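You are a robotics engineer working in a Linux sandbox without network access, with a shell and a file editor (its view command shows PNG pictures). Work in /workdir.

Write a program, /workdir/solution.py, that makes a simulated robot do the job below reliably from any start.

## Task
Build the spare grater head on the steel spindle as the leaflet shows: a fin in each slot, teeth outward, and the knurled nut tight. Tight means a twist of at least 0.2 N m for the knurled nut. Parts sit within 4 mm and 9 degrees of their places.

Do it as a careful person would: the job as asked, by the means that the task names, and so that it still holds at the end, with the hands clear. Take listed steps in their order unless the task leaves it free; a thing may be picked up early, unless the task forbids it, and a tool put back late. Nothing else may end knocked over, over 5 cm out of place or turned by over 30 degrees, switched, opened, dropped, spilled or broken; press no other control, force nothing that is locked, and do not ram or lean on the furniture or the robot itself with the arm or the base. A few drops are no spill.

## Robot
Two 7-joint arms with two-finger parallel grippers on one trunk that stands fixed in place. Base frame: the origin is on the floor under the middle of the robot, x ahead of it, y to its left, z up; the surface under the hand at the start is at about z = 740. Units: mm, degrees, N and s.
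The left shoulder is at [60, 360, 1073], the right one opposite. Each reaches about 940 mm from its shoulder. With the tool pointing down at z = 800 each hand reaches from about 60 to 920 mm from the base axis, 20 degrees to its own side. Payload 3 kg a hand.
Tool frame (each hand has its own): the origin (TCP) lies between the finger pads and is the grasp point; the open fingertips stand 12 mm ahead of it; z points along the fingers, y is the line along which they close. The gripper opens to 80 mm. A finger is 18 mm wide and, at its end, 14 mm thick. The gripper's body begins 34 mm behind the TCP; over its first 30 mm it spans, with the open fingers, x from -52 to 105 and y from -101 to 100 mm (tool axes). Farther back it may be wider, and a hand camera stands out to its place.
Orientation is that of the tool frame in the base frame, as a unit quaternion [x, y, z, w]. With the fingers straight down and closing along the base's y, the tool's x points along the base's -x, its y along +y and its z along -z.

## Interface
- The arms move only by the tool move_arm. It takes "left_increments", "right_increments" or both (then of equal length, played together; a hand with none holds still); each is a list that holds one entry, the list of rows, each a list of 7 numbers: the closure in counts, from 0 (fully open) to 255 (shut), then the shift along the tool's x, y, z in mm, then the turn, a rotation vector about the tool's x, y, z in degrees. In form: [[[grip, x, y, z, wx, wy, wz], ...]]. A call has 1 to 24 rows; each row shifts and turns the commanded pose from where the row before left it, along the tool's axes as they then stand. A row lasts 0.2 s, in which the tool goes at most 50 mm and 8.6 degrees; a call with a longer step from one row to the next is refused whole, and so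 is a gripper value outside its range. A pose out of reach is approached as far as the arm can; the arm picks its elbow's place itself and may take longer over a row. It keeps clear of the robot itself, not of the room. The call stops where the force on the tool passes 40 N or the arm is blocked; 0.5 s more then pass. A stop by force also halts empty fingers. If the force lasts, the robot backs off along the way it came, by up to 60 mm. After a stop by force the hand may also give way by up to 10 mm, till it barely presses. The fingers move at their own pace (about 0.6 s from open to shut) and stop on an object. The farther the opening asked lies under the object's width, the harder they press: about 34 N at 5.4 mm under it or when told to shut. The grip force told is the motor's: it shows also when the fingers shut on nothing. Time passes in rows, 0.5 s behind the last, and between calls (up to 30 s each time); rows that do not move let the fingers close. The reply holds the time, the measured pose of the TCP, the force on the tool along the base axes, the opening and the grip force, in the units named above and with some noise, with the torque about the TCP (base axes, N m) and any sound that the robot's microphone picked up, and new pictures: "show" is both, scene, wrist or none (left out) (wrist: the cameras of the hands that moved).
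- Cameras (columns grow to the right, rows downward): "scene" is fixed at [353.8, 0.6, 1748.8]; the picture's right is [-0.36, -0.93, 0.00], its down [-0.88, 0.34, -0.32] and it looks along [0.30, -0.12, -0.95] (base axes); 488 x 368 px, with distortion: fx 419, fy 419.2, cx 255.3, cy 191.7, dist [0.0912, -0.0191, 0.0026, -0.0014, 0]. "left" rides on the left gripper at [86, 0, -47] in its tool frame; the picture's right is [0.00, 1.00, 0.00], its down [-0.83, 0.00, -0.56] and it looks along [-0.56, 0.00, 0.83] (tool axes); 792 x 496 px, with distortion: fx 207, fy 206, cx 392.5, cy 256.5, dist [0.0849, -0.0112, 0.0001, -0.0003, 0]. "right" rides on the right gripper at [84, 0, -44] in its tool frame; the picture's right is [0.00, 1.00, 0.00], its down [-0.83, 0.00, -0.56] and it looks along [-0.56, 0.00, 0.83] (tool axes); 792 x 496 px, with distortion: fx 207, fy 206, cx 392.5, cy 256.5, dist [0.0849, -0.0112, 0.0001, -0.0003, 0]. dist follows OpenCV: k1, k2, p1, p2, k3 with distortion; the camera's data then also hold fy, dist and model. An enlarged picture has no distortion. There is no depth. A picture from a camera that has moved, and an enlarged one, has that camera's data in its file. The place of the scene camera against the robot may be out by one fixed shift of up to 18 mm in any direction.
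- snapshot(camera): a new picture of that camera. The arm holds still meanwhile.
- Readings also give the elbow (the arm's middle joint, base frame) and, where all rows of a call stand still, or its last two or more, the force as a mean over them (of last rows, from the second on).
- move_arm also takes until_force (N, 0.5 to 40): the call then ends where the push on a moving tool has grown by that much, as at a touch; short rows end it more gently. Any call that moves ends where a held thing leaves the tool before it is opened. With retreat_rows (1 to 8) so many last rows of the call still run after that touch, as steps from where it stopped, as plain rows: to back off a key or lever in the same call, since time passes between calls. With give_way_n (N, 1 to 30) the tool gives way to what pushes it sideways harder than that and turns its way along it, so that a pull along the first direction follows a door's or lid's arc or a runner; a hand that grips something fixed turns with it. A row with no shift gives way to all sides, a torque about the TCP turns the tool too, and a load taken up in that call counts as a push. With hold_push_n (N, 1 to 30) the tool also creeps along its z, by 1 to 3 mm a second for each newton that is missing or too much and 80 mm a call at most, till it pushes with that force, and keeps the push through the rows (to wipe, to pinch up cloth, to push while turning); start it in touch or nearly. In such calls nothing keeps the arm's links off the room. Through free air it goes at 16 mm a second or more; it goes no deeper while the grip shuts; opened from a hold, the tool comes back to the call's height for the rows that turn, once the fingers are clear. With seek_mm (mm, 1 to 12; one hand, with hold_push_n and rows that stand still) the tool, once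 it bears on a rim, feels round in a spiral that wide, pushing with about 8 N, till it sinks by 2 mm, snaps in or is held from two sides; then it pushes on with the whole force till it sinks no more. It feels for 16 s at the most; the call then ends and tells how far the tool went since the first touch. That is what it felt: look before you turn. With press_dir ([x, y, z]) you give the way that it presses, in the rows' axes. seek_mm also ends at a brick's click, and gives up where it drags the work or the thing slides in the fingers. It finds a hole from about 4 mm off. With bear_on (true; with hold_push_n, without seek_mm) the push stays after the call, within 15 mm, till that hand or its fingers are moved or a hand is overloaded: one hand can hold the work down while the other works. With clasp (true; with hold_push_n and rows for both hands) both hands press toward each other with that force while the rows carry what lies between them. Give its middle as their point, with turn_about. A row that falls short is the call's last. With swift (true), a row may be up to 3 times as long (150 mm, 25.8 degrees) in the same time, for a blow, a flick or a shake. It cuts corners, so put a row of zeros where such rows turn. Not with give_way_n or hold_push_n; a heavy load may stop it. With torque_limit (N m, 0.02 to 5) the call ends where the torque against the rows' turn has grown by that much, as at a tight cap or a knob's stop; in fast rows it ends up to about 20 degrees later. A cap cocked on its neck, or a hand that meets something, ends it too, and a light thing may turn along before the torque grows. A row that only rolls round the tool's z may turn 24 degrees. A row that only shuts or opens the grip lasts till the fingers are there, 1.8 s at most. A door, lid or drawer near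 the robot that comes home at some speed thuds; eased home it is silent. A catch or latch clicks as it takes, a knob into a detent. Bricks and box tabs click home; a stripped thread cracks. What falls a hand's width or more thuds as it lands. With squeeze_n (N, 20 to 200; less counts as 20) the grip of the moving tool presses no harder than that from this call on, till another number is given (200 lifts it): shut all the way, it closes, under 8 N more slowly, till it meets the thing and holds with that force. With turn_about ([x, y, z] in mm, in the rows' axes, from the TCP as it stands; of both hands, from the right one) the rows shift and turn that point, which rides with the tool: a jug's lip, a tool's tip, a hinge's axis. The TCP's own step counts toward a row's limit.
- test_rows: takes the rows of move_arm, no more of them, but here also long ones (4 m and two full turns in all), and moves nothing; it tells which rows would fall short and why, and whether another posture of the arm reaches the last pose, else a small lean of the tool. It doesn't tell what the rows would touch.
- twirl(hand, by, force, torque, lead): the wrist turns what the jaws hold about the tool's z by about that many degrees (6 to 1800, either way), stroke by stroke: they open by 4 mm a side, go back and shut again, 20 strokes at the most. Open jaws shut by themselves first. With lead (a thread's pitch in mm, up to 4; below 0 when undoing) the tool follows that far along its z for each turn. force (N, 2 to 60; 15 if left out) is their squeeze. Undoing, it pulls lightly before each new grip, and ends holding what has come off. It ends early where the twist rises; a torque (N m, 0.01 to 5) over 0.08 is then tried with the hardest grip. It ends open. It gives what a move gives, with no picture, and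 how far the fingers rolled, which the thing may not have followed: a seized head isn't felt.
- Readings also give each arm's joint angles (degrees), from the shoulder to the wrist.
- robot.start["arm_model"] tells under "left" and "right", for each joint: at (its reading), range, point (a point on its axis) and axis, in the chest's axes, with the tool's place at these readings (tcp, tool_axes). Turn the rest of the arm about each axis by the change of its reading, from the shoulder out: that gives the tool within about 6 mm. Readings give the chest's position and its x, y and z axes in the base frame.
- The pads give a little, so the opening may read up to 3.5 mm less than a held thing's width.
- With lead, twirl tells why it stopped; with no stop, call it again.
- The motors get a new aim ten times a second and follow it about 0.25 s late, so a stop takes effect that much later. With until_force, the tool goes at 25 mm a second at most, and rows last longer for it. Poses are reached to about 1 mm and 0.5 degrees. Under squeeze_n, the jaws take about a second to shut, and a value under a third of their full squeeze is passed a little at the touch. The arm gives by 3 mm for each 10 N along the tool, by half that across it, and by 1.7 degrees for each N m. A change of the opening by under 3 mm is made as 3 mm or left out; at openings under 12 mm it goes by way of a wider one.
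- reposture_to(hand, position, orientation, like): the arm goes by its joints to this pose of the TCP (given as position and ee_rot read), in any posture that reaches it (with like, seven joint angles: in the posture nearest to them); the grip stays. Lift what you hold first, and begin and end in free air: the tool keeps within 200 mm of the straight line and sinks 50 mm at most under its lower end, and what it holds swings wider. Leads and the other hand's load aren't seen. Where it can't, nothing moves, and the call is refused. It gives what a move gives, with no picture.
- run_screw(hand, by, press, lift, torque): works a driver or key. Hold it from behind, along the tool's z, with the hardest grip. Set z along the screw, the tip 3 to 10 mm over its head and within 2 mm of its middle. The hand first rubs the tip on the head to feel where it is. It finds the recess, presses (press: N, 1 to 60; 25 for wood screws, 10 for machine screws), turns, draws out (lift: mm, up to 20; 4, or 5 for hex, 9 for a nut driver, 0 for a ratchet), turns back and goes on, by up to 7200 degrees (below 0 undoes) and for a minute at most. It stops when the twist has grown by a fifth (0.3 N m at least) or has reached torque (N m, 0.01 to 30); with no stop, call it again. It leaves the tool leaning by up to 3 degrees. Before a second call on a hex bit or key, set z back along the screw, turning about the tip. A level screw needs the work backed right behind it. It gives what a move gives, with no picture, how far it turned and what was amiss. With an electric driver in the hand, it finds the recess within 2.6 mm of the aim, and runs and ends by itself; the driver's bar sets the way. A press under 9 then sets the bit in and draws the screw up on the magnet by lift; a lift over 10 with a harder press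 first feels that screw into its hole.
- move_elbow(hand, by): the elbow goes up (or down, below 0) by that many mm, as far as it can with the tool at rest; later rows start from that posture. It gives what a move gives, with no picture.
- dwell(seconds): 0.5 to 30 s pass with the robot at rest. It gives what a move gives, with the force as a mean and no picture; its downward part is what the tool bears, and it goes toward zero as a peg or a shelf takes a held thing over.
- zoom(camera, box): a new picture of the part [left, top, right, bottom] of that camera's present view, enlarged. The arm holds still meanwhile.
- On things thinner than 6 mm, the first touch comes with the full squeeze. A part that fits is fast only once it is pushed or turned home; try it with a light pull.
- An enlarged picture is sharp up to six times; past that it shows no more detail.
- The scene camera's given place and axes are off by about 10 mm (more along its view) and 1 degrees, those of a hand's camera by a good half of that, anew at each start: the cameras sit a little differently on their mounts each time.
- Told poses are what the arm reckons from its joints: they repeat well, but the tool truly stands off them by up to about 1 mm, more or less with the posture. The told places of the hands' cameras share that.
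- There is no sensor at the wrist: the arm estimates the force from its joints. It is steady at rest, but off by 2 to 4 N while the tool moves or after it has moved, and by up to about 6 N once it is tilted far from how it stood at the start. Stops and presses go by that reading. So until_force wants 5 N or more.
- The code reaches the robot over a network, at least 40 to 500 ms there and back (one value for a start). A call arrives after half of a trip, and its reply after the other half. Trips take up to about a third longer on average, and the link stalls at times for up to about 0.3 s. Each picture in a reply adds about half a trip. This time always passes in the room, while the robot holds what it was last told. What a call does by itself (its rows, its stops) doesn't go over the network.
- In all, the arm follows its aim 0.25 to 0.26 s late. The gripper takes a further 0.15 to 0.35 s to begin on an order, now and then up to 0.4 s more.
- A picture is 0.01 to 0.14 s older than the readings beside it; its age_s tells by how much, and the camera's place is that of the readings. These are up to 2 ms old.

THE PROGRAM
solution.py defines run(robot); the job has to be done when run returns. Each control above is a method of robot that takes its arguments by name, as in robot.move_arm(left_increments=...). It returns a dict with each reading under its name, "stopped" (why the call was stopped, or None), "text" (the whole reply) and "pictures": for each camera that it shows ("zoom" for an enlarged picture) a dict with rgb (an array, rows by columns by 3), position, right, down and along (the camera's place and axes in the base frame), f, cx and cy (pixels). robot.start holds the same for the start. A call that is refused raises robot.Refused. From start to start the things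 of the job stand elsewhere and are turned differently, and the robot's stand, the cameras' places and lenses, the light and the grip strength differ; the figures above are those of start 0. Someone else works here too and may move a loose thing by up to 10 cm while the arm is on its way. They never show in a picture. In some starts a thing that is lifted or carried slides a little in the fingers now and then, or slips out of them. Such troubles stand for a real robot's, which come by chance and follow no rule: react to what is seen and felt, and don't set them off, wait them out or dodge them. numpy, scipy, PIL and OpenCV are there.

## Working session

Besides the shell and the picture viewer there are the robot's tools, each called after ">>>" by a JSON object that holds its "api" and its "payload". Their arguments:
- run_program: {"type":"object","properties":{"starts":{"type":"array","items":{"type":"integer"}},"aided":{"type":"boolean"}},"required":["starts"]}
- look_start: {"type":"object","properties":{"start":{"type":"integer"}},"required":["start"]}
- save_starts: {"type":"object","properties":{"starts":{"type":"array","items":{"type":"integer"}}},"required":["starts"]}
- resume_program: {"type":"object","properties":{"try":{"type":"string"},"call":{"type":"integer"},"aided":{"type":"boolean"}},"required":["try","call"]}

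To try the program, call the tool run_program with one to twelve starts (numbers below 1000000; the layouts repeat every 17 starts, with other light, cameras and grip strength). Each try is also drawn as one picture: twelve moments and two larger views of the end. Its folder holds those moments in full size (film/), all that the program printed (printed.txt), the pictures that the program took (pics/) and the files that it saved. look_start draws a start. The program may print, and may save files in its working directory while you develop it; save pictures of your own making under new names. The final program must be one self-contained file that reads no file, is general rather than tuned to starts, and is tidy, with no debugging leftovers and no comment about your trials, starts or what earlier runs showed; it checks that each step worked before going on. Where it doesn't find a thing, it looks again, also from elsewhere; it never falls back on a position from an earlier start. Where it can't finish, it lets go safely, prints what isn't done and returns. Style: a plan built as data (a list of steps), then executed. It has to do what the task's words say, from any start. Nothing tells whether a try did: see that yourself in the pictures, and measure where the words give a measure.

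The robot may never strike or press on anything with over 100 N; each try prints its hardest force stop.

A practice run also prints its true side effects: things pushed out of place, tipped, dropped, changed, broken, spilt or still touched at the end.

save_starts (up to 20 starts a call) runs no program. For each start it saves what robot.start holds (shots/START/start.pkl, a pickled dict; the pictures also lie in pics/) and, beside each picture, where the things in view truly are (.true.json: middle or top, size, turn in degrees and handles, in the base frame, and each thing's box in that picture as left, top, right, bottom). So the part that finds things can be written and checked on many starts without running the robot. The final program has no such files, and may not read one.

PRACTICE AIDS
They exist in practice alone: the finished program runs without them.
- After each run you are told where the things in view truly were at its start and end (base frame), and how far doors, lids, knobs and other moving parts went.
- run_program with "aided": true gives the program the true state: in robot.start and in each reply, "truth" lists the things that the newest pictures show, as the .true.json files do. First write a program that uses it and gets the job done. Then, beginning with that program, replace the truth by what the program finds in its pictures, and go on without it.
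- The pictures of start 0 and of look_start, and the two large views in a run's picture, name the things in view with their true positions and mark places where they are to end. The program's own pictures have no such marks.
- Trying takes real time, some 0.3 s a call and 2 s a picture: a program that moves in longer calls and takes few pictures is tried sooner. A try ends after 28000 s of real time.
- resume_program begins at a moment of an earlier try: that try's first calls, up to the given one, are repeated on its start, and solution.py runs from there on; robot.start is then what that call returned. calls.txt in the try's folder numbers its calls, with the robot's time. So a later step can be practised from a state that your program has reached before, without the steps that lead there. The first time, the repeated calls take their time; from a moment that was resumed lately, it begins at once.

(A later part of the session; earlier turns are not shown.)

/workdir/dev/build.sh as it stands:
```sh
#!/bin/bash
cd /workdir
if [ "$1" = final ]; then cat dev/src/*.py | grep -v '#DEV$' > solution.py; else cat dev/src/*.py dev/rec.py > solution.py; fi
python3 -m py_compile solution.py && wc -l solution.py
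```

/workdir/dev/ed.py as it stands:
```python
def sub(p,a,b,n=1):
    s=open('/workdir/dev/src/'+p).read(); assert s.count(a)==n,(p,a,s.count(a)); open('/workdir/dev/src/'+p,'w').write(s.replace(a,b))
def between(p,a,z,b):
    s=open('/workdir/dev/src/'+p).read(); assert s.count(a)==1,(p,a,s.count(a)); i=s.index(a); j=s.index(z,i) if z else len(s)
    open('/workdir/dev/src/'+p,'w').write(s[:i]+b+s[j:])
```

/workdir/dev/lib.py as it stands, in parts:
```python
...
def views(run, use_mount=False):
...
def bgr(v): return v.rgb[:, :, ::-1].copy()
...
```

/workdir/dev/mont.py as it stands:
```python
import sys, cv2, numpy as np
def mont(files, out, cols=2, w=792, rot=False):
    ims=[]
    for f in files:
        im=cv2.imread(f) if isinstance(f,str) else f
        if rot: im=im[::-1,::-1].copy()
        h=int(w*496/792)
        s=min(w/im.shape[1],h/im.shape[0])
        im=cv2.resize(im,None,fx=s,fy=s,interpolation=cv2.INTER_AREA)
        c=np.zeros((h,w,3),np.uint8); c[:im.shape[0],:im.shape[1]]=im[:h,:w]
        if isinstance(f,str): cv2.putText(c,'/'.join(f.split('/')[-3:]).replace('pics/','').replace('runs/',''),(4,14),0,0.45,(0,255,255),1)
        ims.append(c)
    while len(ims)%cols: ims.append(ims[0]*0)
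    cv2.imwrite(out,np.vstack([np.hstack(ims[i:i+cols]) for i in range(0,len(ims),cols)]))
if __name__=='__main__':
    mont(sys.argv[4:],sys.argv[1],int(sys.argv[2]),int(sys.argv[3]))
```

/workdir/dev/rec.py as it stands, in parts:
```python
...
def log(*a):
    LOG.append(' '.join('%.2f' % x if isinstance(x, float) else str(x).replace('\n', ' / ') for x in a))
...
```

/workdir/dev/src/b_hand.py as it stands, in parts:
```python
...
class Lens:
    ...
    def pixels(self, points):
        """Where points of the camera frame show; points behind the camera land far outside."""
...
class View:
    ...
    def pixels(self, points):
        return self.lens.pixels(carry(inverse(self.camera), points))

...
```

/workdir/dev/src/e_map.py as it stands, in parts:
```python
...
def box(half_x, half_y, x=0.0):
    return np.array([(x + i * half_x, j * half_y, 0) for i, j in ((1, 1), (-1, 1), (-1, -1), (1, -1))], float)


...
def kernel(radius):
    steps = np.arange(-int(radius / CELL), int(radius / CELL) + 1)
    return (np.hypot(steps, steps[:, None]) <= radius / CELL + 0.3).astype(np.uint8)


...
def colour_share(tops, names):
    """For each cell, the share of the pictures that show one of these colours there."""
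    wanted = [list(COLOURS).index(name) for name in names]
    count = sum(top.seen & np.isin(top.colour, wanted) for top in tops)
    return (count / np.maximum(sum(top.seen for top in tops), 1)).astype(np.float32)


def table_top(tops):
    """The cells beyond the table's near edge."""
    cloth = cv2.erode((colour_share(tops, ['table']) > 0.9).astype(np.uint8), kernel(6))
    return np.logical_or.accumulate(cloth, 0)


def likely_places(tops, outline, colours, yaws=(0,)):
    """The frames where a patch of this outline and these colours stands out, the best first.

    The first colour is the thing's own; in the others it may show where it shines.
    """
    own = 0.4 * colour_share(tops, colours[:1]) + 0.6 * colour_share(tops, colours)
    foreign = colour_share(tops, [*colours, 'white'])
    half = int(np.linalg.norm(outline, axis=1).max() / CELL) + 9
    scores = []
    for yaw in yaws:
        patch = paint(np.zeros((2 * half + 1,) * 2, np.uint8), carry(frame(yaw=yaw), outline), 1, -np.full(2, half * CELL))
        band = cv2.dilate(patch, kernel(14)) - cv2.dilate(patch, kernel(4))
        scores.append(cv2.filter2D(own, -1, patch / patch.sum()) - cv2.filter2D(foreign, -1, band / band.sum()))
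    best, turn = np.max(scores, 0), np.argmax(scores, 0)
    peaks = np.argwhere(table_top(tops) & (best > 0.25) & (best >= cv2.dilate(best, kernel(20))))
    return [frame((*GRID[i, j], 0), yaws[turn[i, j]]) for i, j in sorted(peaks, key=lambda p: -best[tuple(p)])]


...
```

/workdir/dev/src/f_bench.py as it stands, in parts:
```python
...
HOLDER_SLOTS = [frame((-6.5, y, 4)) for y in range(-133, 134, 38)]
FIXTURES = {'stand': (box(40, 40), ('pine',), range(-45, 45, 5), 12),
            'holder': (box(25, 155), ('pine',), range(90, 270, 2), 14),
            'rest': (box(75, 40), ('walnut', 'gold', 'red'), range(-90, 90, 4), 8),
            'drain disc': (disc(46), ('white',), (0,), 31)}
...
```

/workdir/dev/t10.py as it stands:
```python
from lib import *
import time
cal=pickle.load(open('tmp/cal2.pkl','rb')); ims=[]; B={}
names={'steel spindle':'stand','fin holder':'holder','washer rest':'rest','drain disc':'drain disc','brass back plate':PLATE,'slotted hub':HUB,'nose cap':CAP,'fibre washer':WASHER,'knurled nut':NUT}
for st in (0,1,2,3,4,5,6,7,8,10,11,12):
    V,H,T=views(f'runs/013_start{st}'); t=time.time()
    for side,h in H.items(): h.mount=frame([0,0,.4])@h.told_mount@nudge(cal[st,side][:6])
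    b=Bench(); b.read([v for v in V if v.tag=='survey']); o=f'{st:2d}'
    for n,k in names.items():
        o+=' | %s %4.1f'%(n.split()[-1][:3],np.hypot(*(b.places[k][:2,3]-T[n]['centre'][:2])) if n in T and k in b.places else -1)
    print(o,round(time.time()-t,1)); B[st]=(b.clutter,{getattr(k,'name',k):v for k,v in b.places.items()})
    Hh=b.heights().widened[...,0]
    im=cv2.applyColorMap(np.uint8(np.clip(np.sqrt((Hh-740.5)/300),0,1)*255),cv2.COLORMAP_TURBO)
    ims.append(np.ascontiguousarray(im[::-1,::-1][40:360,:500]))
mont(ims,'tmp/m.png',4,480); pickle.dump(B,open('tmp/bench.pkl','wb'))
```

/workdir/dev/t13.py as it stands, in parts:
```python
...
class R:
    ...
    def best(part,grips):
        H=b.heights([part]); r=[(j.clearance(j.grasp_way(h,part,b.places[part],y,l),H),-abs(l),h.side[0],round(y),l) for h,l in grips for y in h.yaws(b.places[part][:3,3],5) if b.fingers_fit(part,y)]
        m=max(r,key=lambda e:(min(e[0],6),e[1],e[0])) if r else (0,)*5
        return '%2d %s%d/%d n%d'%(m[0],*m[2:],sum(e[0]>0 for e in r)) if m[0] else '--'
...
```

View /workdir/tmp/m.png

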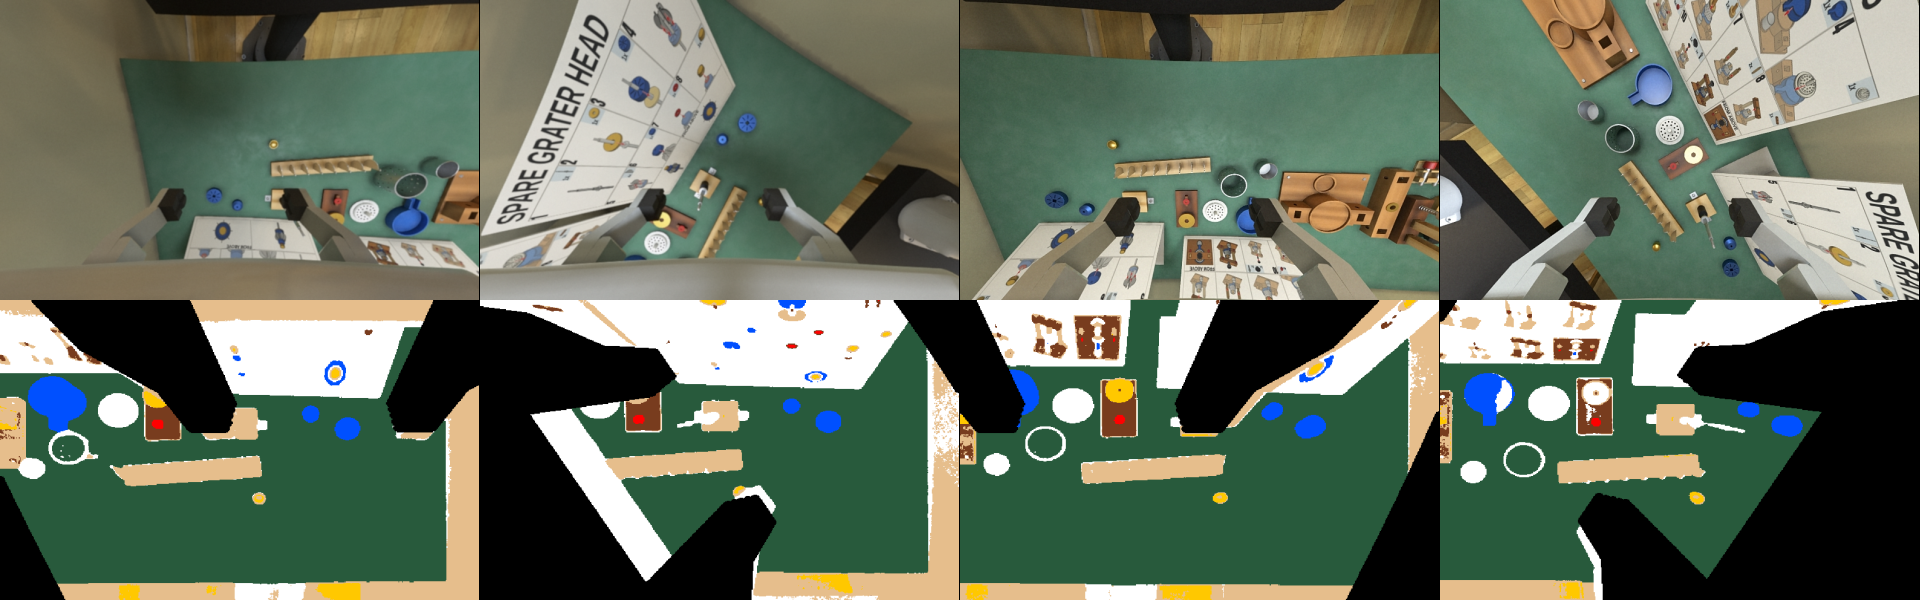

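```bash
cd /workdir/dev; export OMP_NUM_THREADS=1; python3 - <<'E'
from ed import *
sub('e_map.py','''    own = 0.4 * colour_share(tops, colours[:1]) + 0.6 * colour_share(tops, colours)
''','''    own = 0.4 * (colour_share(tops, colours[:1]) > 0.3) + 0.6 * colour_share(tops, colours)
''')
sub('e_map.py','''    peaks = np.argwhere(table_top(tops) & (best > 0.25) & (best >= cv2.dilate(best, kernel(20))))
''','''    peaks = np.argwhere(table_top(tops) & (best > 0.2) & (best >= cv2.dilate(best, kernel(20))))
    log('  peaks', colours, sorted({round(float(best[tuple(p)]), 2) for p in peaks})[::-1][:4])  #DEV
''')
E
cd ..; sed -i 's/^S = _m/S = _m; _m.log = lambda *a: None/' dev/lib.py; sed -i "s/^cal=/LL=[]; S.log=lambda *a:LL.append(a[2][:3])\ncal=/; s/print(o,round(time.time()-t,1))/print(o[:3],o.replace(' | ',' ')[3:],LL[-9:])/" dev/t10.py; python3 dev/t10.py; dev/build.sh
```

```text
 0  spi  1.4 hol  2.2 res  2.2 dis  5.0 pla  5.0 hub  1.4 cap  3.0 was  3.6 nut  3.2 [[0.74, 0.56, 0.54], [0.95], [0.69], [0.96, 0.6, 0.42], [0.64, 0.31, 0.28], [0.98, 0.58, 0.42], [0.95, 0.58, 0.51], [0.86], [0.91, 0.35]]
 1  spi  1.4 hol  1.4 res  2.2 dis  4.1 pla  2.8 hub  1.0 cap  1.0 was  3.0 nut  2.2 [[0.71, 0.68, 0.54], [0.92, 0.32], [0.71, 0.33], [0.94, 0.52, 0.39], [0.69, 0.28, 0.27], [0.92, 0.57, 0.47], [0.95, 0.6, 0.49], [0.77], [0.94, 0.37]]
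 2  spi  1.4 hol  0.0 res  3.2 dis  5.0 pla  7.2 hub  1.0 cap  1.0 was  4.1 nut  0.0 [[0.77, 0.56, 0.51], [0.93, 0.21, 0.2], [0.76], [0.93, 0.6, 0.46], [0.73, 0.29, 0.27], [0.99, 0.55, 0.44], [0.92, 0.6, 0.51], [0.88], [0.92, 0.4, 0.35]]
 3  spi  3.2 hol  3.0 res  4.5 dis  5.4 pla  5.8 hub  3.2 cap  2.2 was  3.0 nut  1.4 [[0.76, 0.64, 0.54], [0.95, 0.28], [0.69, 0.26], [0.95, 0.52, 0.44], [0.46, 0.28, 0.27], [0.96, 0.62, 0.39], [0.94, 0.59, 0.53], [0.8], [0.95]]
 4  spi  1.4 hol  2.0 res  2.2 dis  5.4 pla  6.1 hub  2.2 cap  2.0 was  3.0 nut  1.0 [[0.77, 0.54, 0.53], [0.94, 0.2], [0.73], [0.97, 0.58, 0.44], [0.62, 0.29, 0.27], [0.97, 0.6, 0.46], [0.96, 0.61, 0.56], [0.79], [0.94, 0.38, 0.32]]
 5  spi  1.4 hol  1.4 res  2.8 dis  5.0 pla  6.1 hub  1.4 cap  1.0 was  5.0 nut  2.2 [[0.77, 0.56, 0.52], [0.93], [0.75], [0.97, 0.57, 0.45], [0.69, 0.29, 0.26], [0.98, 0.5, 0.45], [0.86, 0.61, 0.56], [0.84], [0.92, 0.38, 0.33]]
 6  spi  1.4 hol  2.0 res  2.2 dis  5.0 pla  7.2 hub  0.0 cap  1.4 was  4.5 nut  1.0 [[0.76, 0.54, 0.52], [0.92, 0.21], [0.77], [0.95, 0.6, 0.44], [0.7, 0.27, 0.26], [0.96, 0.6, 0.45], [0.95, 0.61, 0.57], [0.85], [0.93, 0.39, 0.33]]
 7  spi  3.2 hol  1.4 res  3.0 dis  5.0 pla  8.6 hub  1.4 cap  2.2 was  2.2 nut  1.0 [[0.73, 0.53, 0.52], [0.92], [0.7, 0.36, 0.34], [0.94, 0.51, 0.45], [0.73, 0.4, 0.31], [0.98, 0.59, 0.42], [0.92, 0.6, 0.52], [0.87], [0.98, 0.39, 0.38]]
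 8  spi  1.4 hol  1.0 res  1.0 dis  4.1 pla  2.2 hub  1.4 cap  2.0 was  4.2 nut  1.0 [[0.75, 0.62, 0.54], [0.89, 0.21, 0.2], [0.76, 0.33, 0.31], [0.95, 0.53, 0.42], [0.65, 0.34, 0.26], [0.97, 0.56, 0.44], [0.93, 0.58, 0.57], [0.82], [0.99, 0.39, 0.35]]
10  spi  1.4 hol -1.0 res  2.2 dis  3.6 pla  5.1 hub  1.0 cap  1.0 was  2.0 nut  1.0 [[0.72, 0.54, 0.53], [0.89, 0.21], [0.77], [0.96, 0.6, 0.46], [0.68, 0.27, 0.23], [0.99, 0.55, 0.48], [0.95, 0.61, 0.6], [0.77], [0.79, 0.42, 0.33]]
11  spi  1.4 hol  2.2 res  2.0 dis  5.0 pla  6.3 hub  1.4 cap  2.2 was  4.5 nut  1.4 [[0.78, 0.54, 0.42], [0.94, 0.21], [0.74, 0.34, 0.33], [0.96, 0.58, 0.41], [0.66, 0.3, 0.28], [0.99, 0.57, 0.46], [0.94, 0.58, 0.57], [0.72], [0.93, 0.36, 0.35]]
12  spi  3.2 hol  1.0 res  4.1 dis  4.1 pla  3.0 hub  1.4 cap  1.0 was  1.0 nut  2.2 [[0.72, 0.65, 0.53], [0.86, 0.24, 0.21], [0.7, 0.31, 0.26], [0.92, 0.51, 0.42], [0.67, 0.27, 0.25], [0.98, 0.61, 0.48], [0.91, 0.62, 0.6], [0.88], [0.91, 0.35, 0.33]]
1359 solution.py
```

```bash
cd /workdir/dev; export OMP_NUM_THREADS=1; python3 - <<'E'
from ed import *
sub('f_bench.py','''FIXTURES = {'stand': (box(40, 40), ('pine',), range(-45, 45, 5), 12),
            'holder': (box(25, 155), ('pine',), range(90, 270, 2), 14),
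''','''FIXTURES = {'holder': (box(25, 155), ('pine',), range(90, 270, 2), 14),
            'stand': (box(40, 40), ('pine',), range(-45, 45, 5), 12),
''')
sub('e_map.py',"    log('  peaks', colours, sorted({round(float(best[tuple(p)]), 2) for p in peaks})[::-1][:4])  #DEV\n","    log('  peaks', colours[0], sorted({round(float(best[tuple(p)]), 2) for p in peaks})[::-1][:3])  #DEV\n")
E
cd ..; dev/build.sh
cat > dev/show.sh <<'E'
#!/bin/bash
# compact log view: show.sh RUN [from-pattern] [n]
grep -v '^   settle\|^at \|^  peaks\|^elbow\|^survey\|^chose\|^recover' /workdir/runs/$1/log.txt | cut -c1-170 | sed -n "/${2:-.}/,\$p" | head -${3:-60}
E
chmod +x dev/show.sh
```

```text
1359 solution.py
```

>>> {"api": "run_program", "payload": {"starts": [0,9,13,7], "aided": true}}

```text
start 0: the program ran to its end; ended at 224 s after 156 calls; force stops 0; side effects: gh back is still touched; picture: runs/018_start0/film.png
truly, at the start (base frame, mm): brass back plate middle [775.0, 92.0, 760.0], turned 1.0 degrees; slotted hub middle [469.0, -91.0, 747.0], turned -175.0 degrees; toothed fin middle [596.0, 67.0, 772.0], turned 178.0 degrees; toothed fin middle [595.0, 29.0, 772.0], turned 178.0 degrees; toothed fin middle [593.0, -9.0, 772.0], turned 178.0 degrees; toothed fin middle [591.0, -47.0, 772.0], turned 178.0 degrees; toothed fin middle [590.0, -85.0, 772.0], turned 178.0 degrees; toothed fin middle [588.0, -123.0, 772.0], turned 178.0 degrees; toothed fin middle [587.0, -161.0, 772.0], turned 178.0 degrees; toothed fin middle [585.0, -199.0, 772.0], turned 178.0 degrees; nose cap middle [817.0, 2.0, 749.0], turned -125.0 degrees; fibre washer middle [700.0, 91.0, 759.0], turned 1.0 degrees; knurled nut middle [821.0, -291.0, 750.0], turned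 -31.0 degrees; steel spindle middle [735.0, -45.0, 825.0], turned -90.0 degrees; fin holder middle [597.0, -66.0, 747.0], turned -92.0 degrees; perforated sleeve middle [645.0, 285.0, 769.0], turned 0.0 degrees
truly, at the end (base frame, mm): brass back plate middle [774.0, 92.0, 780.0], turned 1.0 degrees; slotted hub middle [469.0, -91.0, 747.0], turned -175.0 degrees; toothed fin middle [596.0, 67.0, 772.0], turned 178.0 degrees; toothed fin middle [595.0, 29.0, 772.0], turned 178.0 degrees; toothed fin middle [593.0, -9.0, 772.0], turned 178.0 degrees; toothed fin middle [591.0, -47.0, 772.0], turned 178.0 degrees; toothed fin middle [590.0, -85.0, 772.0], turned 178.0 degrees; toothed fin middle [588.0, -123.0, 772.0], turned 178.0 degrees; toothed fin middle [587.0, -161.0, 772.0], turned 178.0 degrees; toothed fin middle [585.0, -199.0, 772.0], turned 178.0 degrees; nose cap middle [421.0, -333.0, 749.0], turned -175.0 degrees; fibre washer middle [700.0, 91.0, 759.0], turned 1.0 degrees; knurled nut middle [821.0, -291.0, 750.0], turned -31.0 degrees; washer rest middle [740.0, 91.0, 749.0], turned -89.0 degrees; steel spindle middle [735.0, -45.0, 825.0], turned -90.0 degrees; drain disc middle [775.0, 240.0, 755.0], turned 0.0 degrees
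Could not make room round the nose cap: what the left hand held has slipped out.
Could not put on the brass plate: there is no clear way to the spindle.
Could not put on the brass plate: there is no clear way to the spindle.
Could not put on the brass plate: there is no clear way to the spindle.
Not done: put on the brass plate; put on the slotted hub; put a fin in the slot at 0 degrees; put a fin in the slot at 90 degrees; put a fin in the slot at 180 degrees; put a fin in the slot at 270 degrees; put a fin in the slot at 45 degrees; put a fin in the slot at 135 degrees; put a fin in the slot at 225 degrees; put a fin in the slot at 315 degrees; put on the nose cap; put on the red washer; screw the knurled nut tight; take the hands away

start 9: the program ran to its end; ended at 815 s after 651 calls; force stops 0; side effects: none; picture: runs/018_start9/film.png
truly, at the start (base frame, mm): brass back plate middle [862.0, 104.0, 760.0], turned -11.0 degrees; slotted hub middle [564.0, -212.0, 747.0], turned -70.0 degrees; toothed fin middle [704.0, 15.0, 772.0], turned 167.0 degrees; toothed fin middle [695.0, -22.0, 772.0], turned 167.0 degrees; toothed fin middle [686.0, -59.0, 772.0], turned 167.0 degrees; toothed fin middle [678.0, -96.0, 772.0], turned 167.0 degrees; toothed fin middle [669.0, -133.0, 772.0], turned 167.0 degrees; toothed fin middle [661.0, -170.0, 772.0], turned 167.0 degrees; toothed fin middle [652.0, -207.0, 772.0], turned 167.0 degrees; toothed fin middle [644.0, -244.0, 772.0], turned 167.0 degrees; nose cap middle [850.0, -280.0, 749.0], turned -51.0 degrees; fibre washer middle [788.0, 118.0, 759.0], turned -11.0 degrees; knurled nut middle [840.0, -166.0, 750.0], turned -159.0 degrees; perforated sleeve middle [695.0, 285.0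, 769.0], turned 0.0 degrees; steel spindle middle [785.0, -45.0, 825.0], turned -90.0 degrees; fin holder middle [680.0, -116.0, 747.0], turned -103.0 degrees
truly, at the end (base frame, mm): brass back plate middle [785.0, -45.0, 810.0], turned -24.0 degrees; slotted hub middle [785.0, -45.0, 819.0], turned -1.0 degrees; toothed fin middle [550.0, -174.0, 753.0], turned -96.0 degrees; toothed fin middle [768.0, -61.0, 844.0], turned -137.0 degrees; toothed fin middle [768.0, -30.0, 844.0], turned 134.0 degrees; toothed fin middle [802.0, -29.0, 844.0], turned 44.0 degrees; toothed fin middle [787.0, -70.0, 844.0], turned -92.0 degrees; toothed fin middle [762.0, -43.0, 844.0], turned 179.0 degrees; toothed fin middle [788.0, -20.0, 844.0], turned 89.0 degrees; toothed fin middle [809.0, -48.0, 844.0], turned -1.0 degrees; nose cap middle [850.0, -280.0, 749.0], turned -51.0 degrees; fibre washer middle [788.0, 118.0, 759.0], turned -11.0 degrees; knurled nut middle [528.0, 31.0, 750.0], turned -143.0 degrees; steel spindle middle [785.0, -45.0, 825.0], turned -90.0 degrees; fin holder middle [679.0, -119.0, 747.0], turned -103.0 degrees; washer rest middle [828.0, 110.0, 749.0], turned -101.0 degrees
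Could not put on the slotted hub: what the right hand held has slipped out.
Could not put a fin in the slot at 315 degrees: what the right hand held has slipped out.
Could not put a fin in the slot at 315 degrees: the fingers did not shut on the part.
Could not put a fin in the slot at 315 degrees: the fingers did not shut on the part.
Not done: put a fin in the slot at 315 degrees; put on the nose cap; put on the red washer; screw the knurled nut tight; take the hands away

start 13: the program ran to its end; ended at 112 s after 91 calls; force stops 0; side effects: gh back is still touched; picture: runs/018_start13/film.png
truly, at the start (base frame, mm): brass back plate middle [697.0, 17.0, 760.0], turned 2.0 degrees; slotted hub middle [653.0, -267.0, 747.0], turned 150.0 degrees; toothed fin middle [485.0, -12.0, 772.0], turned 175.0 degrees; toothed fin middle [482.0, -50.0, 772.0], turned 175.0 degrees; toothed fin middle [479.0, -88.0, 772.0], turned 175.0 degrees; toothed fin middle [476.0, -126.0, 772.0], turned 175.0 degrees; toothed fin middle [473.0, -164.0, 772.0], turned 175.0 degrees; toothed fin middle [470.0, -202.0, 772.0], turned 175.0 degrees; toothed fin middle [467.0, -239.0, 772.0], turned 175.0 degrees; toothed fin middle [464.0, -277.0, 772.0], turned 175.0 degrees; nose cap middle [733.0, -142.0, 749.0], turned 122.0 degrees; fibre washer middle [622.0, 15.0, 759.0], turned 2.0 degrees; knurled nut middle [763.0, -61.0, 750.0], turned -20.0 degrees; perforated sleeve middle [545.0, 185.0, 769.0], turned 0.0 degrees; steel cup middle [505.0, 295.0, 757.0], turned 0.0 degrees; drain disc middle [675.0, 140.0, 755.0], turned 0.0 degrees
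truly, at the end (base frame, mm): brass back plate middle [582.0, -45.0, 914.0], turned -37.0 degrees; slotted hub middle [653.0, -267.0, 747.0], turned 150.0 degrees; toothed fin middle [485.0, -12.0, 772.0], turned 175.0 degrees; toothed fin middle [482.0, -50.0, 772.0], turned 175.0 degrees; toothed fin middle [479.0, -88.0, 772.0], turned 175.0 degrees; toothed fin middle [476.0, -126.0, 772.0], turned 175.0 degrees; toothed fin middle [473.0, -164.0, 772.0], turned 175.0 degrees; toothed fin middle [470.0, -202.0, 772.0], turned 175.0 degrees; toothed fin middle [467.0, -239.0, 772.0], turned 175.0 degrees; toothed fin middle [464.0, -277.0, 772.0], turned 175.0 degrees; nose cap middle [733.0, -142.0, 749.0], turned 122.0 degrees; fibre washer middle [622.0, 15.0, 759.0], turned 2.0 degrees; knurled nut middle [763.0, -61.0, 750.0], turned -20.0 degrees; steel spindle middle [635.0, -145.0, 825.0], turned -90.0 degrees; washer rest middle [662.0, 16.0, 749.0], turned -88.0 degrees; fin holder middle [481.0, -145.0, 747.0], turned -95.0 degrees
Could not put on the brass plate: the left arm was held up (left hand out of reach, approached as far as the arm can).
Could not put on the brass plate: there is no clear way to the spindle.
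Could not put on the brass plate: there is no clear way to the spindle.
Not done: put on the brass plate; put on the slotted hub; put a fin in the slot at 0 degrees; put a fin in the slot at 90 degrees; put a fin in the slot at 180 degrees; put a fin in the slot at 270 degrees; put a fin in the slot at 45 degrees; put a fin in the slot at 135 degrees; put a fin in the slot at 225 degrees; put a fin in the slot at 315 degrees; put on the nose cap; put on the red washer; screw the knurled nut tight; take the hands away

start 7: the program ran to its end; ended at 892 s after 627 calls; force stops 0; side effects: none; picture: runs/018_start7/film.png
truly, at the start (base frame, mm): brass back plate middle [819.0, 17.0, 760.0], turned 3.0 degrees; slotted hub middle [687.0, -353.0, 747.0], turned 97.0 degrees; toothed fin middle [528.0, 63.0, 772.0], turned -166.0 degrees; toothed fin middle [537.0, 26.0, 772.0], turned -166.0 degrees; toothed fin middle [547.0, -11.0, 772.0], turned -166.0 degrees; toothed fin middle [556.0, -48.0, 772.0], turned -166.0 degrees; toothed fin middle [565.0, -85.0, 772.0], turned -166.0 degrees; toothed fin middle [575.0, -122.0, 772.0], turned -166.0 degrees; toothed fin middle [584.0, -158.0, 772.0], turned -166.0 degrees; toothed fin middle [593.0, -195.0, 772.0], turned -166.0 degrees; nose cap middle [775.0, -236.0, 749.0], turned -135.0 degrees; fibre washer middle [745.0, 14.0, 759.0], turned 3.0 degrees; knurled nut middle [600.0, -269.0, 750.0], turned -121.0 degrees; perforated sleeve middle [645.0, 235.0, 769.0], turned 0.0 degrees; steel cup middle [605.0, 345.0, 757.0], turned 0.0 degrees; drain disc middle [775.0, 190.0, 755.0], turned 0.0 degrees
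truly, at the end (base frame, mm): brass back plate middle [735.0, -95.0, 810.0], turned -24.0 degrees; slotted hub middle [735.0, -95.0, 819.0], turned 84.0 degrees; toothed fin middle [736.0, -72.0, 844.0], turned 84.0 degrees; toothed fin middle [751.0, -112.0, 844.0], turned -51.0 degrees; toothed fin middle [715.0, -108.0, 844.0], turned -141.0 degrees; toothed fin middle [722.0, -76.0, 844.0], turned 129.0 degrees; toothed fin middle [751.0, -79.0, 844.0], turned 39.0 degrees; toothed fin middle [734.0, -119.0, 844.0], turned -96.0 degrees; toothed fin middle [712.0, -93.0, 844.0], turned 174.0 degrees; toothed fin middle [758.0, -97.0, 844.0], turned -6.0 degrees; nose cap middle [735.0, -95.0, 877.0], turned -96.0 degrees; fibre washer middle [735.0, -95.0, 887.0], turned 16.0 degrees; knurled nut middle [735.0, -95.0, 898.0], turned 108.0 degrees; steel cup middle [605.0, 345.0, 757.0], turned 0.0 degrees; perforated sleeve middle [645.0, 235.0, 769.0], turned 0.0 degrees
Could not put on the red washer: the red washer is not where it was.
The grater head is built.
```

```bash
cd /workdir; grep -v '^   settle\|^  peaks' runs/018_start0/log.txt | cut -c1-220 | sed -n '/make room round the nose/,$p' | grep -v '^survey' | head -40; echo ----13; grep -v '^   settle\|^  peaks' runs/018_start13/log.txt | cut -c1-220 | sed -n '/put on the brass/,$p' | head -24
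```

```text
== make room round the nose cap
chose the nose cap left [816.32   2.3  756.17 -10.   -20.  ] clear 6 of 7 strain 0.98
at left [816.32   2.3  846.17 -10.   -20.  ] [25.2, 61.9, 1.3, 60.3, -10.2, 38.9, 22.5] 107.10
found nose cap [816.75   2.56 741.08] -0.00 0.96
shut 40.00 33.80 [  4.44   0.    16.61 -20.02  10.06]
!! call 78 stopped in row 2 (left hand): the held thing left the tool; the commanded pose is now the measured one {} 0]] / stopped in row 2 (left hand): the held thing left the tool; the commanded pose is now the measure
TROUBLE make room round the nose cap: what the left hand held has slipped out.
recover right [ 470.2  -329.9  1100.2     0.     -0.34] 79.90 False
recover left [814.8    1.8  777.7   -9.92 -20.01] 17.60 False
at left [ 509.74  148.19 1080.      0.     20.  ] [23.5, 2.1, -1.3, 112.2, 7.6, 84.3, 20.2] 123.50
at left [ 749.74  148.19 1080.   -120.     25.  ] [21.6, 30.1, 1.8, 77.4, -27.0, 71.5, -88.5] 129.50
at right [ 509.74 -231.81 1080.      0.     20.  ] [9.3, -2.2, 4.5, 117.2, 4.9, 84.8, 12.6] 140.10
at right [ 749.74 -191.81 1080.    120.     25.  ] [13.6, 27.0, 7.6, 82.7, -30.0, 69.4, -89.3] 146.60
chose the nose cap left [812.3    2.15 756.53  -5.   -20.  ] clear 6 of 3 strain 0.98
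at left [812.3    2.15 846.53  -5.   -20.  ] [25.8, 61.4, 0.6, 60.9, -12.0, 39.5, 29.2] 168.20
found nose cap [815.53   1.87 741.58] -4.48 0.92
shut 40.00 33.80 [  4.4    0.    15.67 -20.05   0.4 ]
chose a free place left [ 419.38 -328.93  770.59  -60.    -20.05] clear 16 of 63 strain 0.89
at left [ 419.38 -328.93  770.59  -60.    -20.05] [52.2, 58.7, 11.8, 80.8, -24.2, 22.6, 17.4] 189.60
== put on the brass plate
chose the brass plate left [777.21  91.3  766.13 155.    38.  ] clear 16 of 66 strain 0.84
at left [777.21  91.3  856.13 155.    38.  ] [8.1, 66.8, 31.7, 48.8, 140.5, -33.4, 13.8] 209.00
found brass plate [773.4   93.29 758.85] -0.00 0.95
shut 57.20 33.90 [  -3.66    0.      7.11   38.01 -154.98]
  rejected left [734.03 -43.52 826.22 135.    38.01] left hand would fall short: row 1, 2, 3, 4, 5 (row 1: joint 5, 6 at its end (1 is at the shoulder); short by 15.0 mm and 0.0 degrees; another posture of the arm reache
  rejected left [734.34 -43.28 826.22 120.    38.01] left hand would fall short: row 1 (row 1: joint 5, 6 at its end (1 is at the shoulder); short by 15.0 mm and 0.0 degrees; another posture of the arm reaches the last p
  rejected left [734.7  -43.13 826.22 105.    38.01] left hand would fall short: row 1 (row 1: joint 5, 6 at its end (1 is at the shoulder); short by 15.0 mm and 0.0 degrees; another posture of the arm reaches the last p
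  rejected left [733.79 -43.83 826.22 150.    38.01] left hand would fall short: row 1, 2, 3, 4, 5 (row 1: joint 5, 6 at its end (1 is at the shoulder); short by 15.0 mm and 0.0 degrees; another posture of the arm reache
  rejected left [735.09 -43.08 826.22  90.    38.01] left hand would fall short: row 1 (row 1: joint 5, 6 at its end (1 is at the shoulder); short by 14.0 mm and 0.0 degrees; another posture of the arm reaches the last p
  rejected left [735.47 -43.13 826.22  75.    38.01] left hand would fall short: row 1 (row 1: joint 5, 6 at its end (1 is at the shoulder); short by 14.0 mm and 0.0 degrees; another posture of the arm reaches the last p
TROUBLE put on the brass plate: there is no clear way to the spindle.
recover right [ 471.   -329.9  1099.2    -0.12    0.23] 79.90 False
recover left [771.    94.   786.7  154.97  37.9 ] 57.20 True
  rejected left [734.03 -43.52 826.22 135.    38.01] left hand would fall short: row 1, 2, 3, 4, 5 (row 1: joint 5, 6 at its end (1 is at the shoulder); short by 9.0 mm and 0.0 degrees; another posture of the arm reaches
  rejected left [734.34 -43.28 826.22 120.    38.01] left hand would fall short: row 1 (row 1: joint 5, 6 at its end (1 is at the shoulder); short by 9.0 mm and 0.0 degrees; another posture of the arm reaches the last po
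  rejected left [734.7  -43.13 826.22 105.    38.01] left hand would fall short: row 1 (row 1: joint 5, 6 at its end (1 is at the shoulder); short by 9.0 mm and 0.0 degrees; another posture of the arm reaches the last po
  rejected left [733.79 -43.83 826.22 150.    38.01] left hand would fall short: row 1, 2, 3, 4, 5 (row 1: joint 5, 6 at its end (1 is at the shoulder); short by 9.0 mm and 0.0 degrees; another posture of the arm reaches
  rejected left [735.09 -43.08 826.22  90.    38.01] left hand would fall short: row 1 (row 1: joint 5, 6 at its end (1 is at the shoulder); short by 14.0 mm and 0.0 degrees; another posture of the arm reaches the last p
  rejected left [735.47 -43.13 826.22  75.    38.01] left hand would fall short: row 1 (row 1: joint 5, 6 at its end (1 is at the shoulder); short by 14.0 mm and 0.0 degrees; another posture of the arm reaches the last p
TROUBLE put on the brass plate: there is no clear way to the spindle.
----13
== put on the brass plate
chose the brass plate left [695.48  17.77 765.77 145.    38.  ] clear 16 of 70 strain 0.78
at left [695.48  17.77 855.77 145.    38.  ] [8.0, 54.1, 36.8, 78.2, 121.1, -24.2, 35.3] 87.90
found brass plate [697.56  18.86 759.61] -0.00 0.81
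shut 56.60 33.20 [  -4.09    0.      8.85   38.1  -144.77]
  rejected left [ 633.3  -142.03  826.83  120.     38.1 ] left hand would fall short: row 2, 3, 4, 5 (row 2: joint 5, 6 at its end (1 is at the shoulder); short by 48.0 mm and 9.0 degrees; another posture of the arm reac
chose the spindle left [ 633.85 -141.8   826.83  105.     38.1 ] clear 16 of 6 strain 0.83
elbow 64.54 45.59
elbow 224.40 177.63
TROUBLE put on the brass plate: the left arm was held up (left hand out of reach, approached as far as the arm can).
recover right [ 470.   -330.   1100.1     0.     -0.11] 80.00 False
recover left [581.1  -42.2  923.3  104.94  38.16] 56.60 True
  rejected left [ 633.3  -142.03  826.83  120.     38.1 ] left hand would fall short: row 1, 2, 3, 4 (row 1: joint 5, 6 at its end (1 is at the shoulder); short by 71.0 mm and 12.0 degrees; another posture of the arm rea
  rejected left [ 633.85 -141.8   826.83  105.     38.1 ] left hand would fall short: row 1, 2, 3, 4 (row 1: joint 5, 6 at its end (1 is at the shoulder); short by 103.0 mm and 0.0 degrees; another posture of the arm rea
  rejected left [ 632.84 -142.38  826.83  135.     38.1 ] left hand would fall short: row 6 (row 6: joint 5, 6 at its end (1 is at the shoulder); short by 8.0 mm and 0.0 degrees; another posture of the arm reaches the la
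  rejected left [ 634.43 -141.72  826.83   90.     38.1 ] left hand would fall short: row 1, 2, 3, 4 (row 1: joint 5, 6 at its end (1 is at the shoulder); short by 118.0 mm and 15.0 degrees; another posture of the arm re
  rejected left [ 635.01 -141.8   826.83   75.     38.1 ] left hand would fall short: row 1, 2, 3, 4 (row 1: joint 5, 6 at its end (1 is at the shoulder); short by 130.0 mm and 29.0 degrees; another posture of the arm re
  rejected left [ 635.55 -142.03  826.83   60.     38.1 ] left hand would fall short: row 2, 3, 4, 5, 6, 7 (row 2: joint 5, 6 at its end (1 is at the shoulder); short by 1.0 mm and 6.0 degrees; another posture of the arm
TROUBLE put on the brass plate: there is no clear way to the spindle.
recover right [ 470.   -330.   1100.1     0.     -0.11] 80.00 False
recover left [581.1  -42.2  923.3  104.94  38.16] 56.60 True
  rejected left [ 633.3  -142.03  826.83  120.     38.1 ] left hand would fall short: row 1, 2, 3, 4 (row 1: joint 5, 6 at its end (1 is at the shoulder); short by 71.0 mm and 12.0 degrees; another posture of the arm rea
  rejected left [ 633.85 -141.8   826.83  105.     38.1 ] left hand would fall short: row 1, 2, 3, 4 (row 1: joint 5, 6 at its end (1 is at the shoulder); short by 103.0 mm and 0.0 degrees; another posture of the arm rea
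  rejected left [ 632.84 -142.38  826.83  135.     38.1 ] left hand would fall short: row 6 (row 6: joint 5, 6 at its end (1 is at the shoulder); short by 8.0 mm and 0.0 degrees; another posture of the arm reaches the la
```

```bash
cd /workdir; dev/show.sh 018_start9 '315 deg' 30; grep -n 'TROUBLE\|!!' runs/018_start9/log.txt runs/018_start7/log.txt runs/018_start0/log.txt| cut -c1-200; grep -h '^down' runs/018_start9/log.txt runs/018_start7/log.txt | sed 's/np.float64//g' | cut -c1-100
```

```text
== put a fin in the slot at 315 degrees
fin 0 [ 678.8  -117.98  741.81] 166.86 0.79 [-0.07  0.03  0.04] 0.86
shut 0.80 32.60 [-21.68   0.    41.6   -0.11 180.05]
!! call 576 stopped in row 14 (right hand): the held thing left the tool; the commanded pose is now the measured one {} 001, 1.0]] / heard: thud / stopped in row 14 (righ
TROUBLE put a fin in the slot at 315 degrees: what the right hand held has slipped out.
fin 0 [ 679.02 -118.39  741.01] 166.92 0.57 [ 0.23  0.2  -0.06] 0.26
shut 0.00 24.40 [-21.58   0.    40.95   0.   179.84]
TROUBLE put a fin in the slot at 315 degrees: the fingers did not shut on the part.
fin 0 [ 679.1  -118.09  741.49] 166.86 0.54 [ 0.29 -0.31 -0.13] 0.22
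shut 0.00 24.40 [-21.97   0.    41.99   0.13 180.3 ]
TROUBLE put a fin in the slot at 315 degrees: the fingers did not shut on the part.
cpu 45.56
runs/018_start9/log.txt:88:!! call 174 stopped in row 4 (right hand): the held thing left the tool; the commanded pose is now the measured one {} .0002, 0.0, 1.0]] / stopped in row 4 (right hand): the
runs/018_start9/log.txt:89:TROUBLE put on the slotted hub: what the right hand held has slipped out.
runs/018_start9/log.txt:263:!! call 576 stopped in row 14 (right hand): the held thing left the tool; the commanded pose is now the measured one {} 001, 1.0]] / heard: thud / stopped in row 14 (right 
runs/018_start9/log.txt:264:TROUBLE put a fin in the slot at 315 degrees: what the right hand held has slipped out.
runs/018_start9/log.txt:287:TROUBLE put a fin in the slot at 315 degrees: the fingers did not shut on the part.
runs/018_start9/log.txt:308:TROUBLE put a fin in the slot at 315 degrees: the fingers did not shut on the part.
runs/018_start7/log.txt:233:TROUBLE put on the red washer: the red washer is not where it was.
runs/018_start0/log.txt:44:!! call 78 stopped in row 2 (left hand): the held thing left the tool; the commanded pose is now the measured one {} 0]] / stopped in row 2 (left hand): the held thing left 
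runs/018_start0/log.txt:45:TROUBLE make room round the nose cap: what the left hand held has slipped out.
runs/018_start0/log.txt:78:TROUBLE put on the brass plate: there is no clear way to the spindle.
runs/018_start0/log.txt:87:TROUBLE put on the brass plate: there is no clear way to the spindle.
runs/018_start0/log.txt:96:TROUBLE put on the brass plate: there is no clear way to the spindle.
down [ 0.  0. -0.] [-0.05 -0.65] 86.86 True [0.0, 0.7, 2.3]
down [ 0.7  0.  -0. ] [ 0.85 -0.45] 87.36 True [1.3, 1.1, 2.3]
down [ 0.35  0.61 -0.  ] [ 0.05 -0.15] 81.86 True [1.2, 0.1, -0.2]
down [-0.35  0.61 -0.  ] [-0.75  0.35] 76.66 False [-0.2, 0.4, 2.9]
down [ 0.  0. -0.] [ 0.34 -0.63] 133.56 True [-1.1, -2.3, 1.3]
down [ 0.7  0.  -0. ] [0.9  1.56] 133.45 True [-3.1, -4.4, 2.1]
down [ 0.35  0.61 -0.  ] [0.4  0.96] 133.25 True [-1.6, -4.4, 0.7]
down [-0.35  0.61 -0.  ] [-0.1   0.76] 78.55 False [-0.3, -3.7, -0.5]
down ((0.4), 0) [-0.07  0.81  0.32] False [-0.5, -3.6, 4.8]
down ((0.4), 0) [0.96 0.05 0.38] False [0.7, -0.7, 2.9]
down ((0.4), 0) [0.53 0.01 0.21] False [0.3, -0.8, 3.2]
down ((0.4), 0) [ 0.22 -0.09  1.07] False [1.2, -2.7, 2.7]
down ((0.4), 0) [-0.04  0.43 -0.66] False [-0.1, -2.3, 3.3]
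down ((0.4), 0) [ 0.39 -0.54 -0.01] False [-0.7, -2.7, 4.2]
down ((0.4), 0) [-0.41  0.07  0.68] False [-0.7, -3.7, 4.5]
down [ 0.  0. -0.] [0.28 0.06] 74.61 False [1.1, 0.8, 1.5]
down [ 0.  0. -0.] [ 0.81 -1.49] 78.36 False [1.6, 0.7, 2.0]
down ((0.4), 0) [ 1.01 -0.35  0.41] False [1.7, 0.1, 4.8]
down ((0.4), 0) [ 0.52 -0.18  0.13] False [-0.6, -0.8, -0.1]
down ((0.4), 0) [ 0.24 -0.2   0.25] False [0.6, -0.9, 4.2]
down ((0.4), 0) [0.82 0.38 0.25] False [0.9, 0.0, 4.1]
down ((0.4), 0) [ 0.46 -0.55  0.14] False [0.8, -0.6, 3.1]
down ((0.4), 0) [ 0.58 -0.49 -0.27] False [1.0, 0.7, 2.7]
down ((0.4), 0) [ 0.37  0.23 -0.29] False [0.6, -0.1, 0.6]
down ((0.4), 0) [ 0.11 -0.55 -0.33] False [1.2, -1.4, 3.8]
down [ 0.  0. -0.] [0.31 0.26] 132.01 True [0.4, 0.3, -0.3]
down [ 0.7  0.  -0. ] [1.27 0.4 ] 129.12 False [0.9, -0.8, 4.5]
down [ 0.  0. -0.] [-0.05  0.12] 151.60 False [1.8, -0.8, 5.8]
down [ 0.  0. -0.] [-0.05 -0.11] 154.27 False [0.2, -0.7, 3.1]
```

```bash
cd /workdir; export OMP_NUM_THREADS=1; sed -n 255,270p runs/018_start9/log.txt | cut -c1-250; sed -n 86,91p runs/018_start9/log.txt | cut -c1-200; sed -n '570,578p;170,175p' runs/018_start9/calls.txt | cut -c1-200; cat > dev/t16.py <<'E'
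from lib import *
V,H,T=views('runs/018_start9',True)
ims=[]
for v in V:
    if v.rec['line']>262 and v.tag in('survey','recover'):
        v.hand.mount=v.rec['mount']
        f=[t for t in v.rec['truth'] or [] if t['name']=='toothed fin' and t['centre'][2]<765]
        u,w=v.pixels([550,-174,745]).astype(int)
        if len(ims)<6: 
            print(v.tag,v.hand.side,f[:1])
            if 40<u<750 and 40<w<456: ims.append(cv2.resize(bgr(v)[w-40:w+40,u-40:u+40],(320,320),interpolation=cv2.INTER_CUBIC))
cv2.imwrite('tmp/m.png',np.hstack(ims))
E
python3 dev/t16.py | cut -c1-260
```

```text
chose a fin right [694.6   14.75 786.62 -13.14   0.  ] clear 10 of 1 strain 0.91
at right [694.6   14.75 861.62 -13.14   0.  ] [42.5, 49.4, -16.5, 77.2, 15.1, 55.6, 36.1] 676.00
fin 0 [ 678.8  -117.98  741.81] 166.86 0.79 [-0.07  0.03  0.04] 0.86
   settle [-2.2   0.91  2.05]
   settle [ 0.3   0.01 -0.55]
   settle [-0.3   0.01  0.35]
   settle [-0.1   0.41 -0.25]
shut 0.80 32.60 [-21.68   0.    41.6   -0.11 180.05]
!! call 576 stopped in row 14 (right hand): the held thing left the tool; the commanded pose is now the measured one {} 001, 1.0]] / heard: thud / stopped in row 14 (right hand): the held thing left the tool; the commanded pose is now the measured on
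TROUBLE put a fin in the slot at 315 degrees: what the right hand held has slipped out.
recover right [ 554.4  -140.7   949.8    93.4     0.16] 0.00 False
recover left [ 470.   370.  1100.4    0.     0. ] 79.80 False
at left [ 497.02  100.72 1080.      0.     20.  ] [54.6, 3.8, -28.1, 110.7, 10.3, 84.0, 23.4] 705.80
at left [ 737.02  100.72 1080.   -120.     25.  ] [40.9, 32.9, -19.5, 74.9, -15.2, 71.9, -90.9] 712.90
at right [ 497.02 -279.28 1080.      0.     20.  ] [25.5, -6.4, -15.9, 121.8, 1.7, 84.0, 9.6] 721.90
at right [ 737.02 -239.28 1080.    120.     25.  ] [27.5, 21.5, -14.3, 92.0, -21.2, 62.1, -96.1] 727.30
shut 55.20 31.70 [  -9.12    0.     15.24   38.   -104.91]
chose the spindle right [783.19 -45.92 837.47 194.96  38.  ] clear 16 of 1 strain 0.85
!! call 174 stopped in row 4 (right hand): the held thing left the tool; the commanded pose is now the measured one {} .0002, 0.0, 1.0]] / stopped in row 4 (right hand): the held thing left the tool; 
TROUBLE put on the slotted hub: what the right hand held has slipped out.
recover right [ 563.1  -209.5   900.5   125.25   37.84] 26.50 False
recover left [ 469.7  370.7 1099.1    0.     0. ] 67.80 False
170 222.0 s move_arm
171 223.7 s move_arm
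172 224.7 s move_arm
173 224.8 s test_rows
174 226.2 s move_arm
175 226.3 s snapshot
570 686.3 s move_arm
571 688.1 s move_arm
572 689.1 s move_arm
573 690.3 s move_arm
574 691.7 s move_arm
575 694.1 s move_arm
576 697.4 s move_arm
577 697.4 s snapshot
578 697.6 s snapshot
recover right [{'name': 'toothed fin', 'centre': [550.0, -174.0, 753.0], 'size': [26.0, 2.0, 56.0], 'yaw': -96.0, 'tilt': 82, 'foot_top_z': [736.0, 770.0]}]
recover left [{'name': 'toothed fin', 'centre': [550.0, -175.0, 753.0], 'size': [26.0, 2.0, 56.0], 'yaw': -96.0, 'tilt': 88, 'foot_top_z': [739.0, 767.0]}]
survey left [{'name': 'toothed fin', 'centre': [550.0, -174.0, 753.0], 'size': [26.0, 2.0, 56.0], 'yaw': -96.0, 'tilt': 84, 'foot_top_z': [737.0, 769.0]}]
survey left [{'name': 'toothed fin', 'centre': [550.0, -174.0, 753.0], 'size': [26.0, 2.0, 56.0], 'yaw': -96.0, 'tilt': 84, 'foot_top_z': [737.0, 769.0]}]
survey right [{'name': 'toothed fin', 'centre': [550.0, -174.0, 753.0], 'size': [26.0, 2.0, 56.0], 'yaw': -96.0, 'tilt': 84, 'foot_top_z': [737.0, 769.0]}]
survey right [{'name': 'toothed fin', 'centre': [550.0, -174.0, 753.0], 'size': [26.0, 2.0, 56.0], 'yaw': -96.0, 'tilt': 84, 'foot_top_z': [737.0, 769.0]}]
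```

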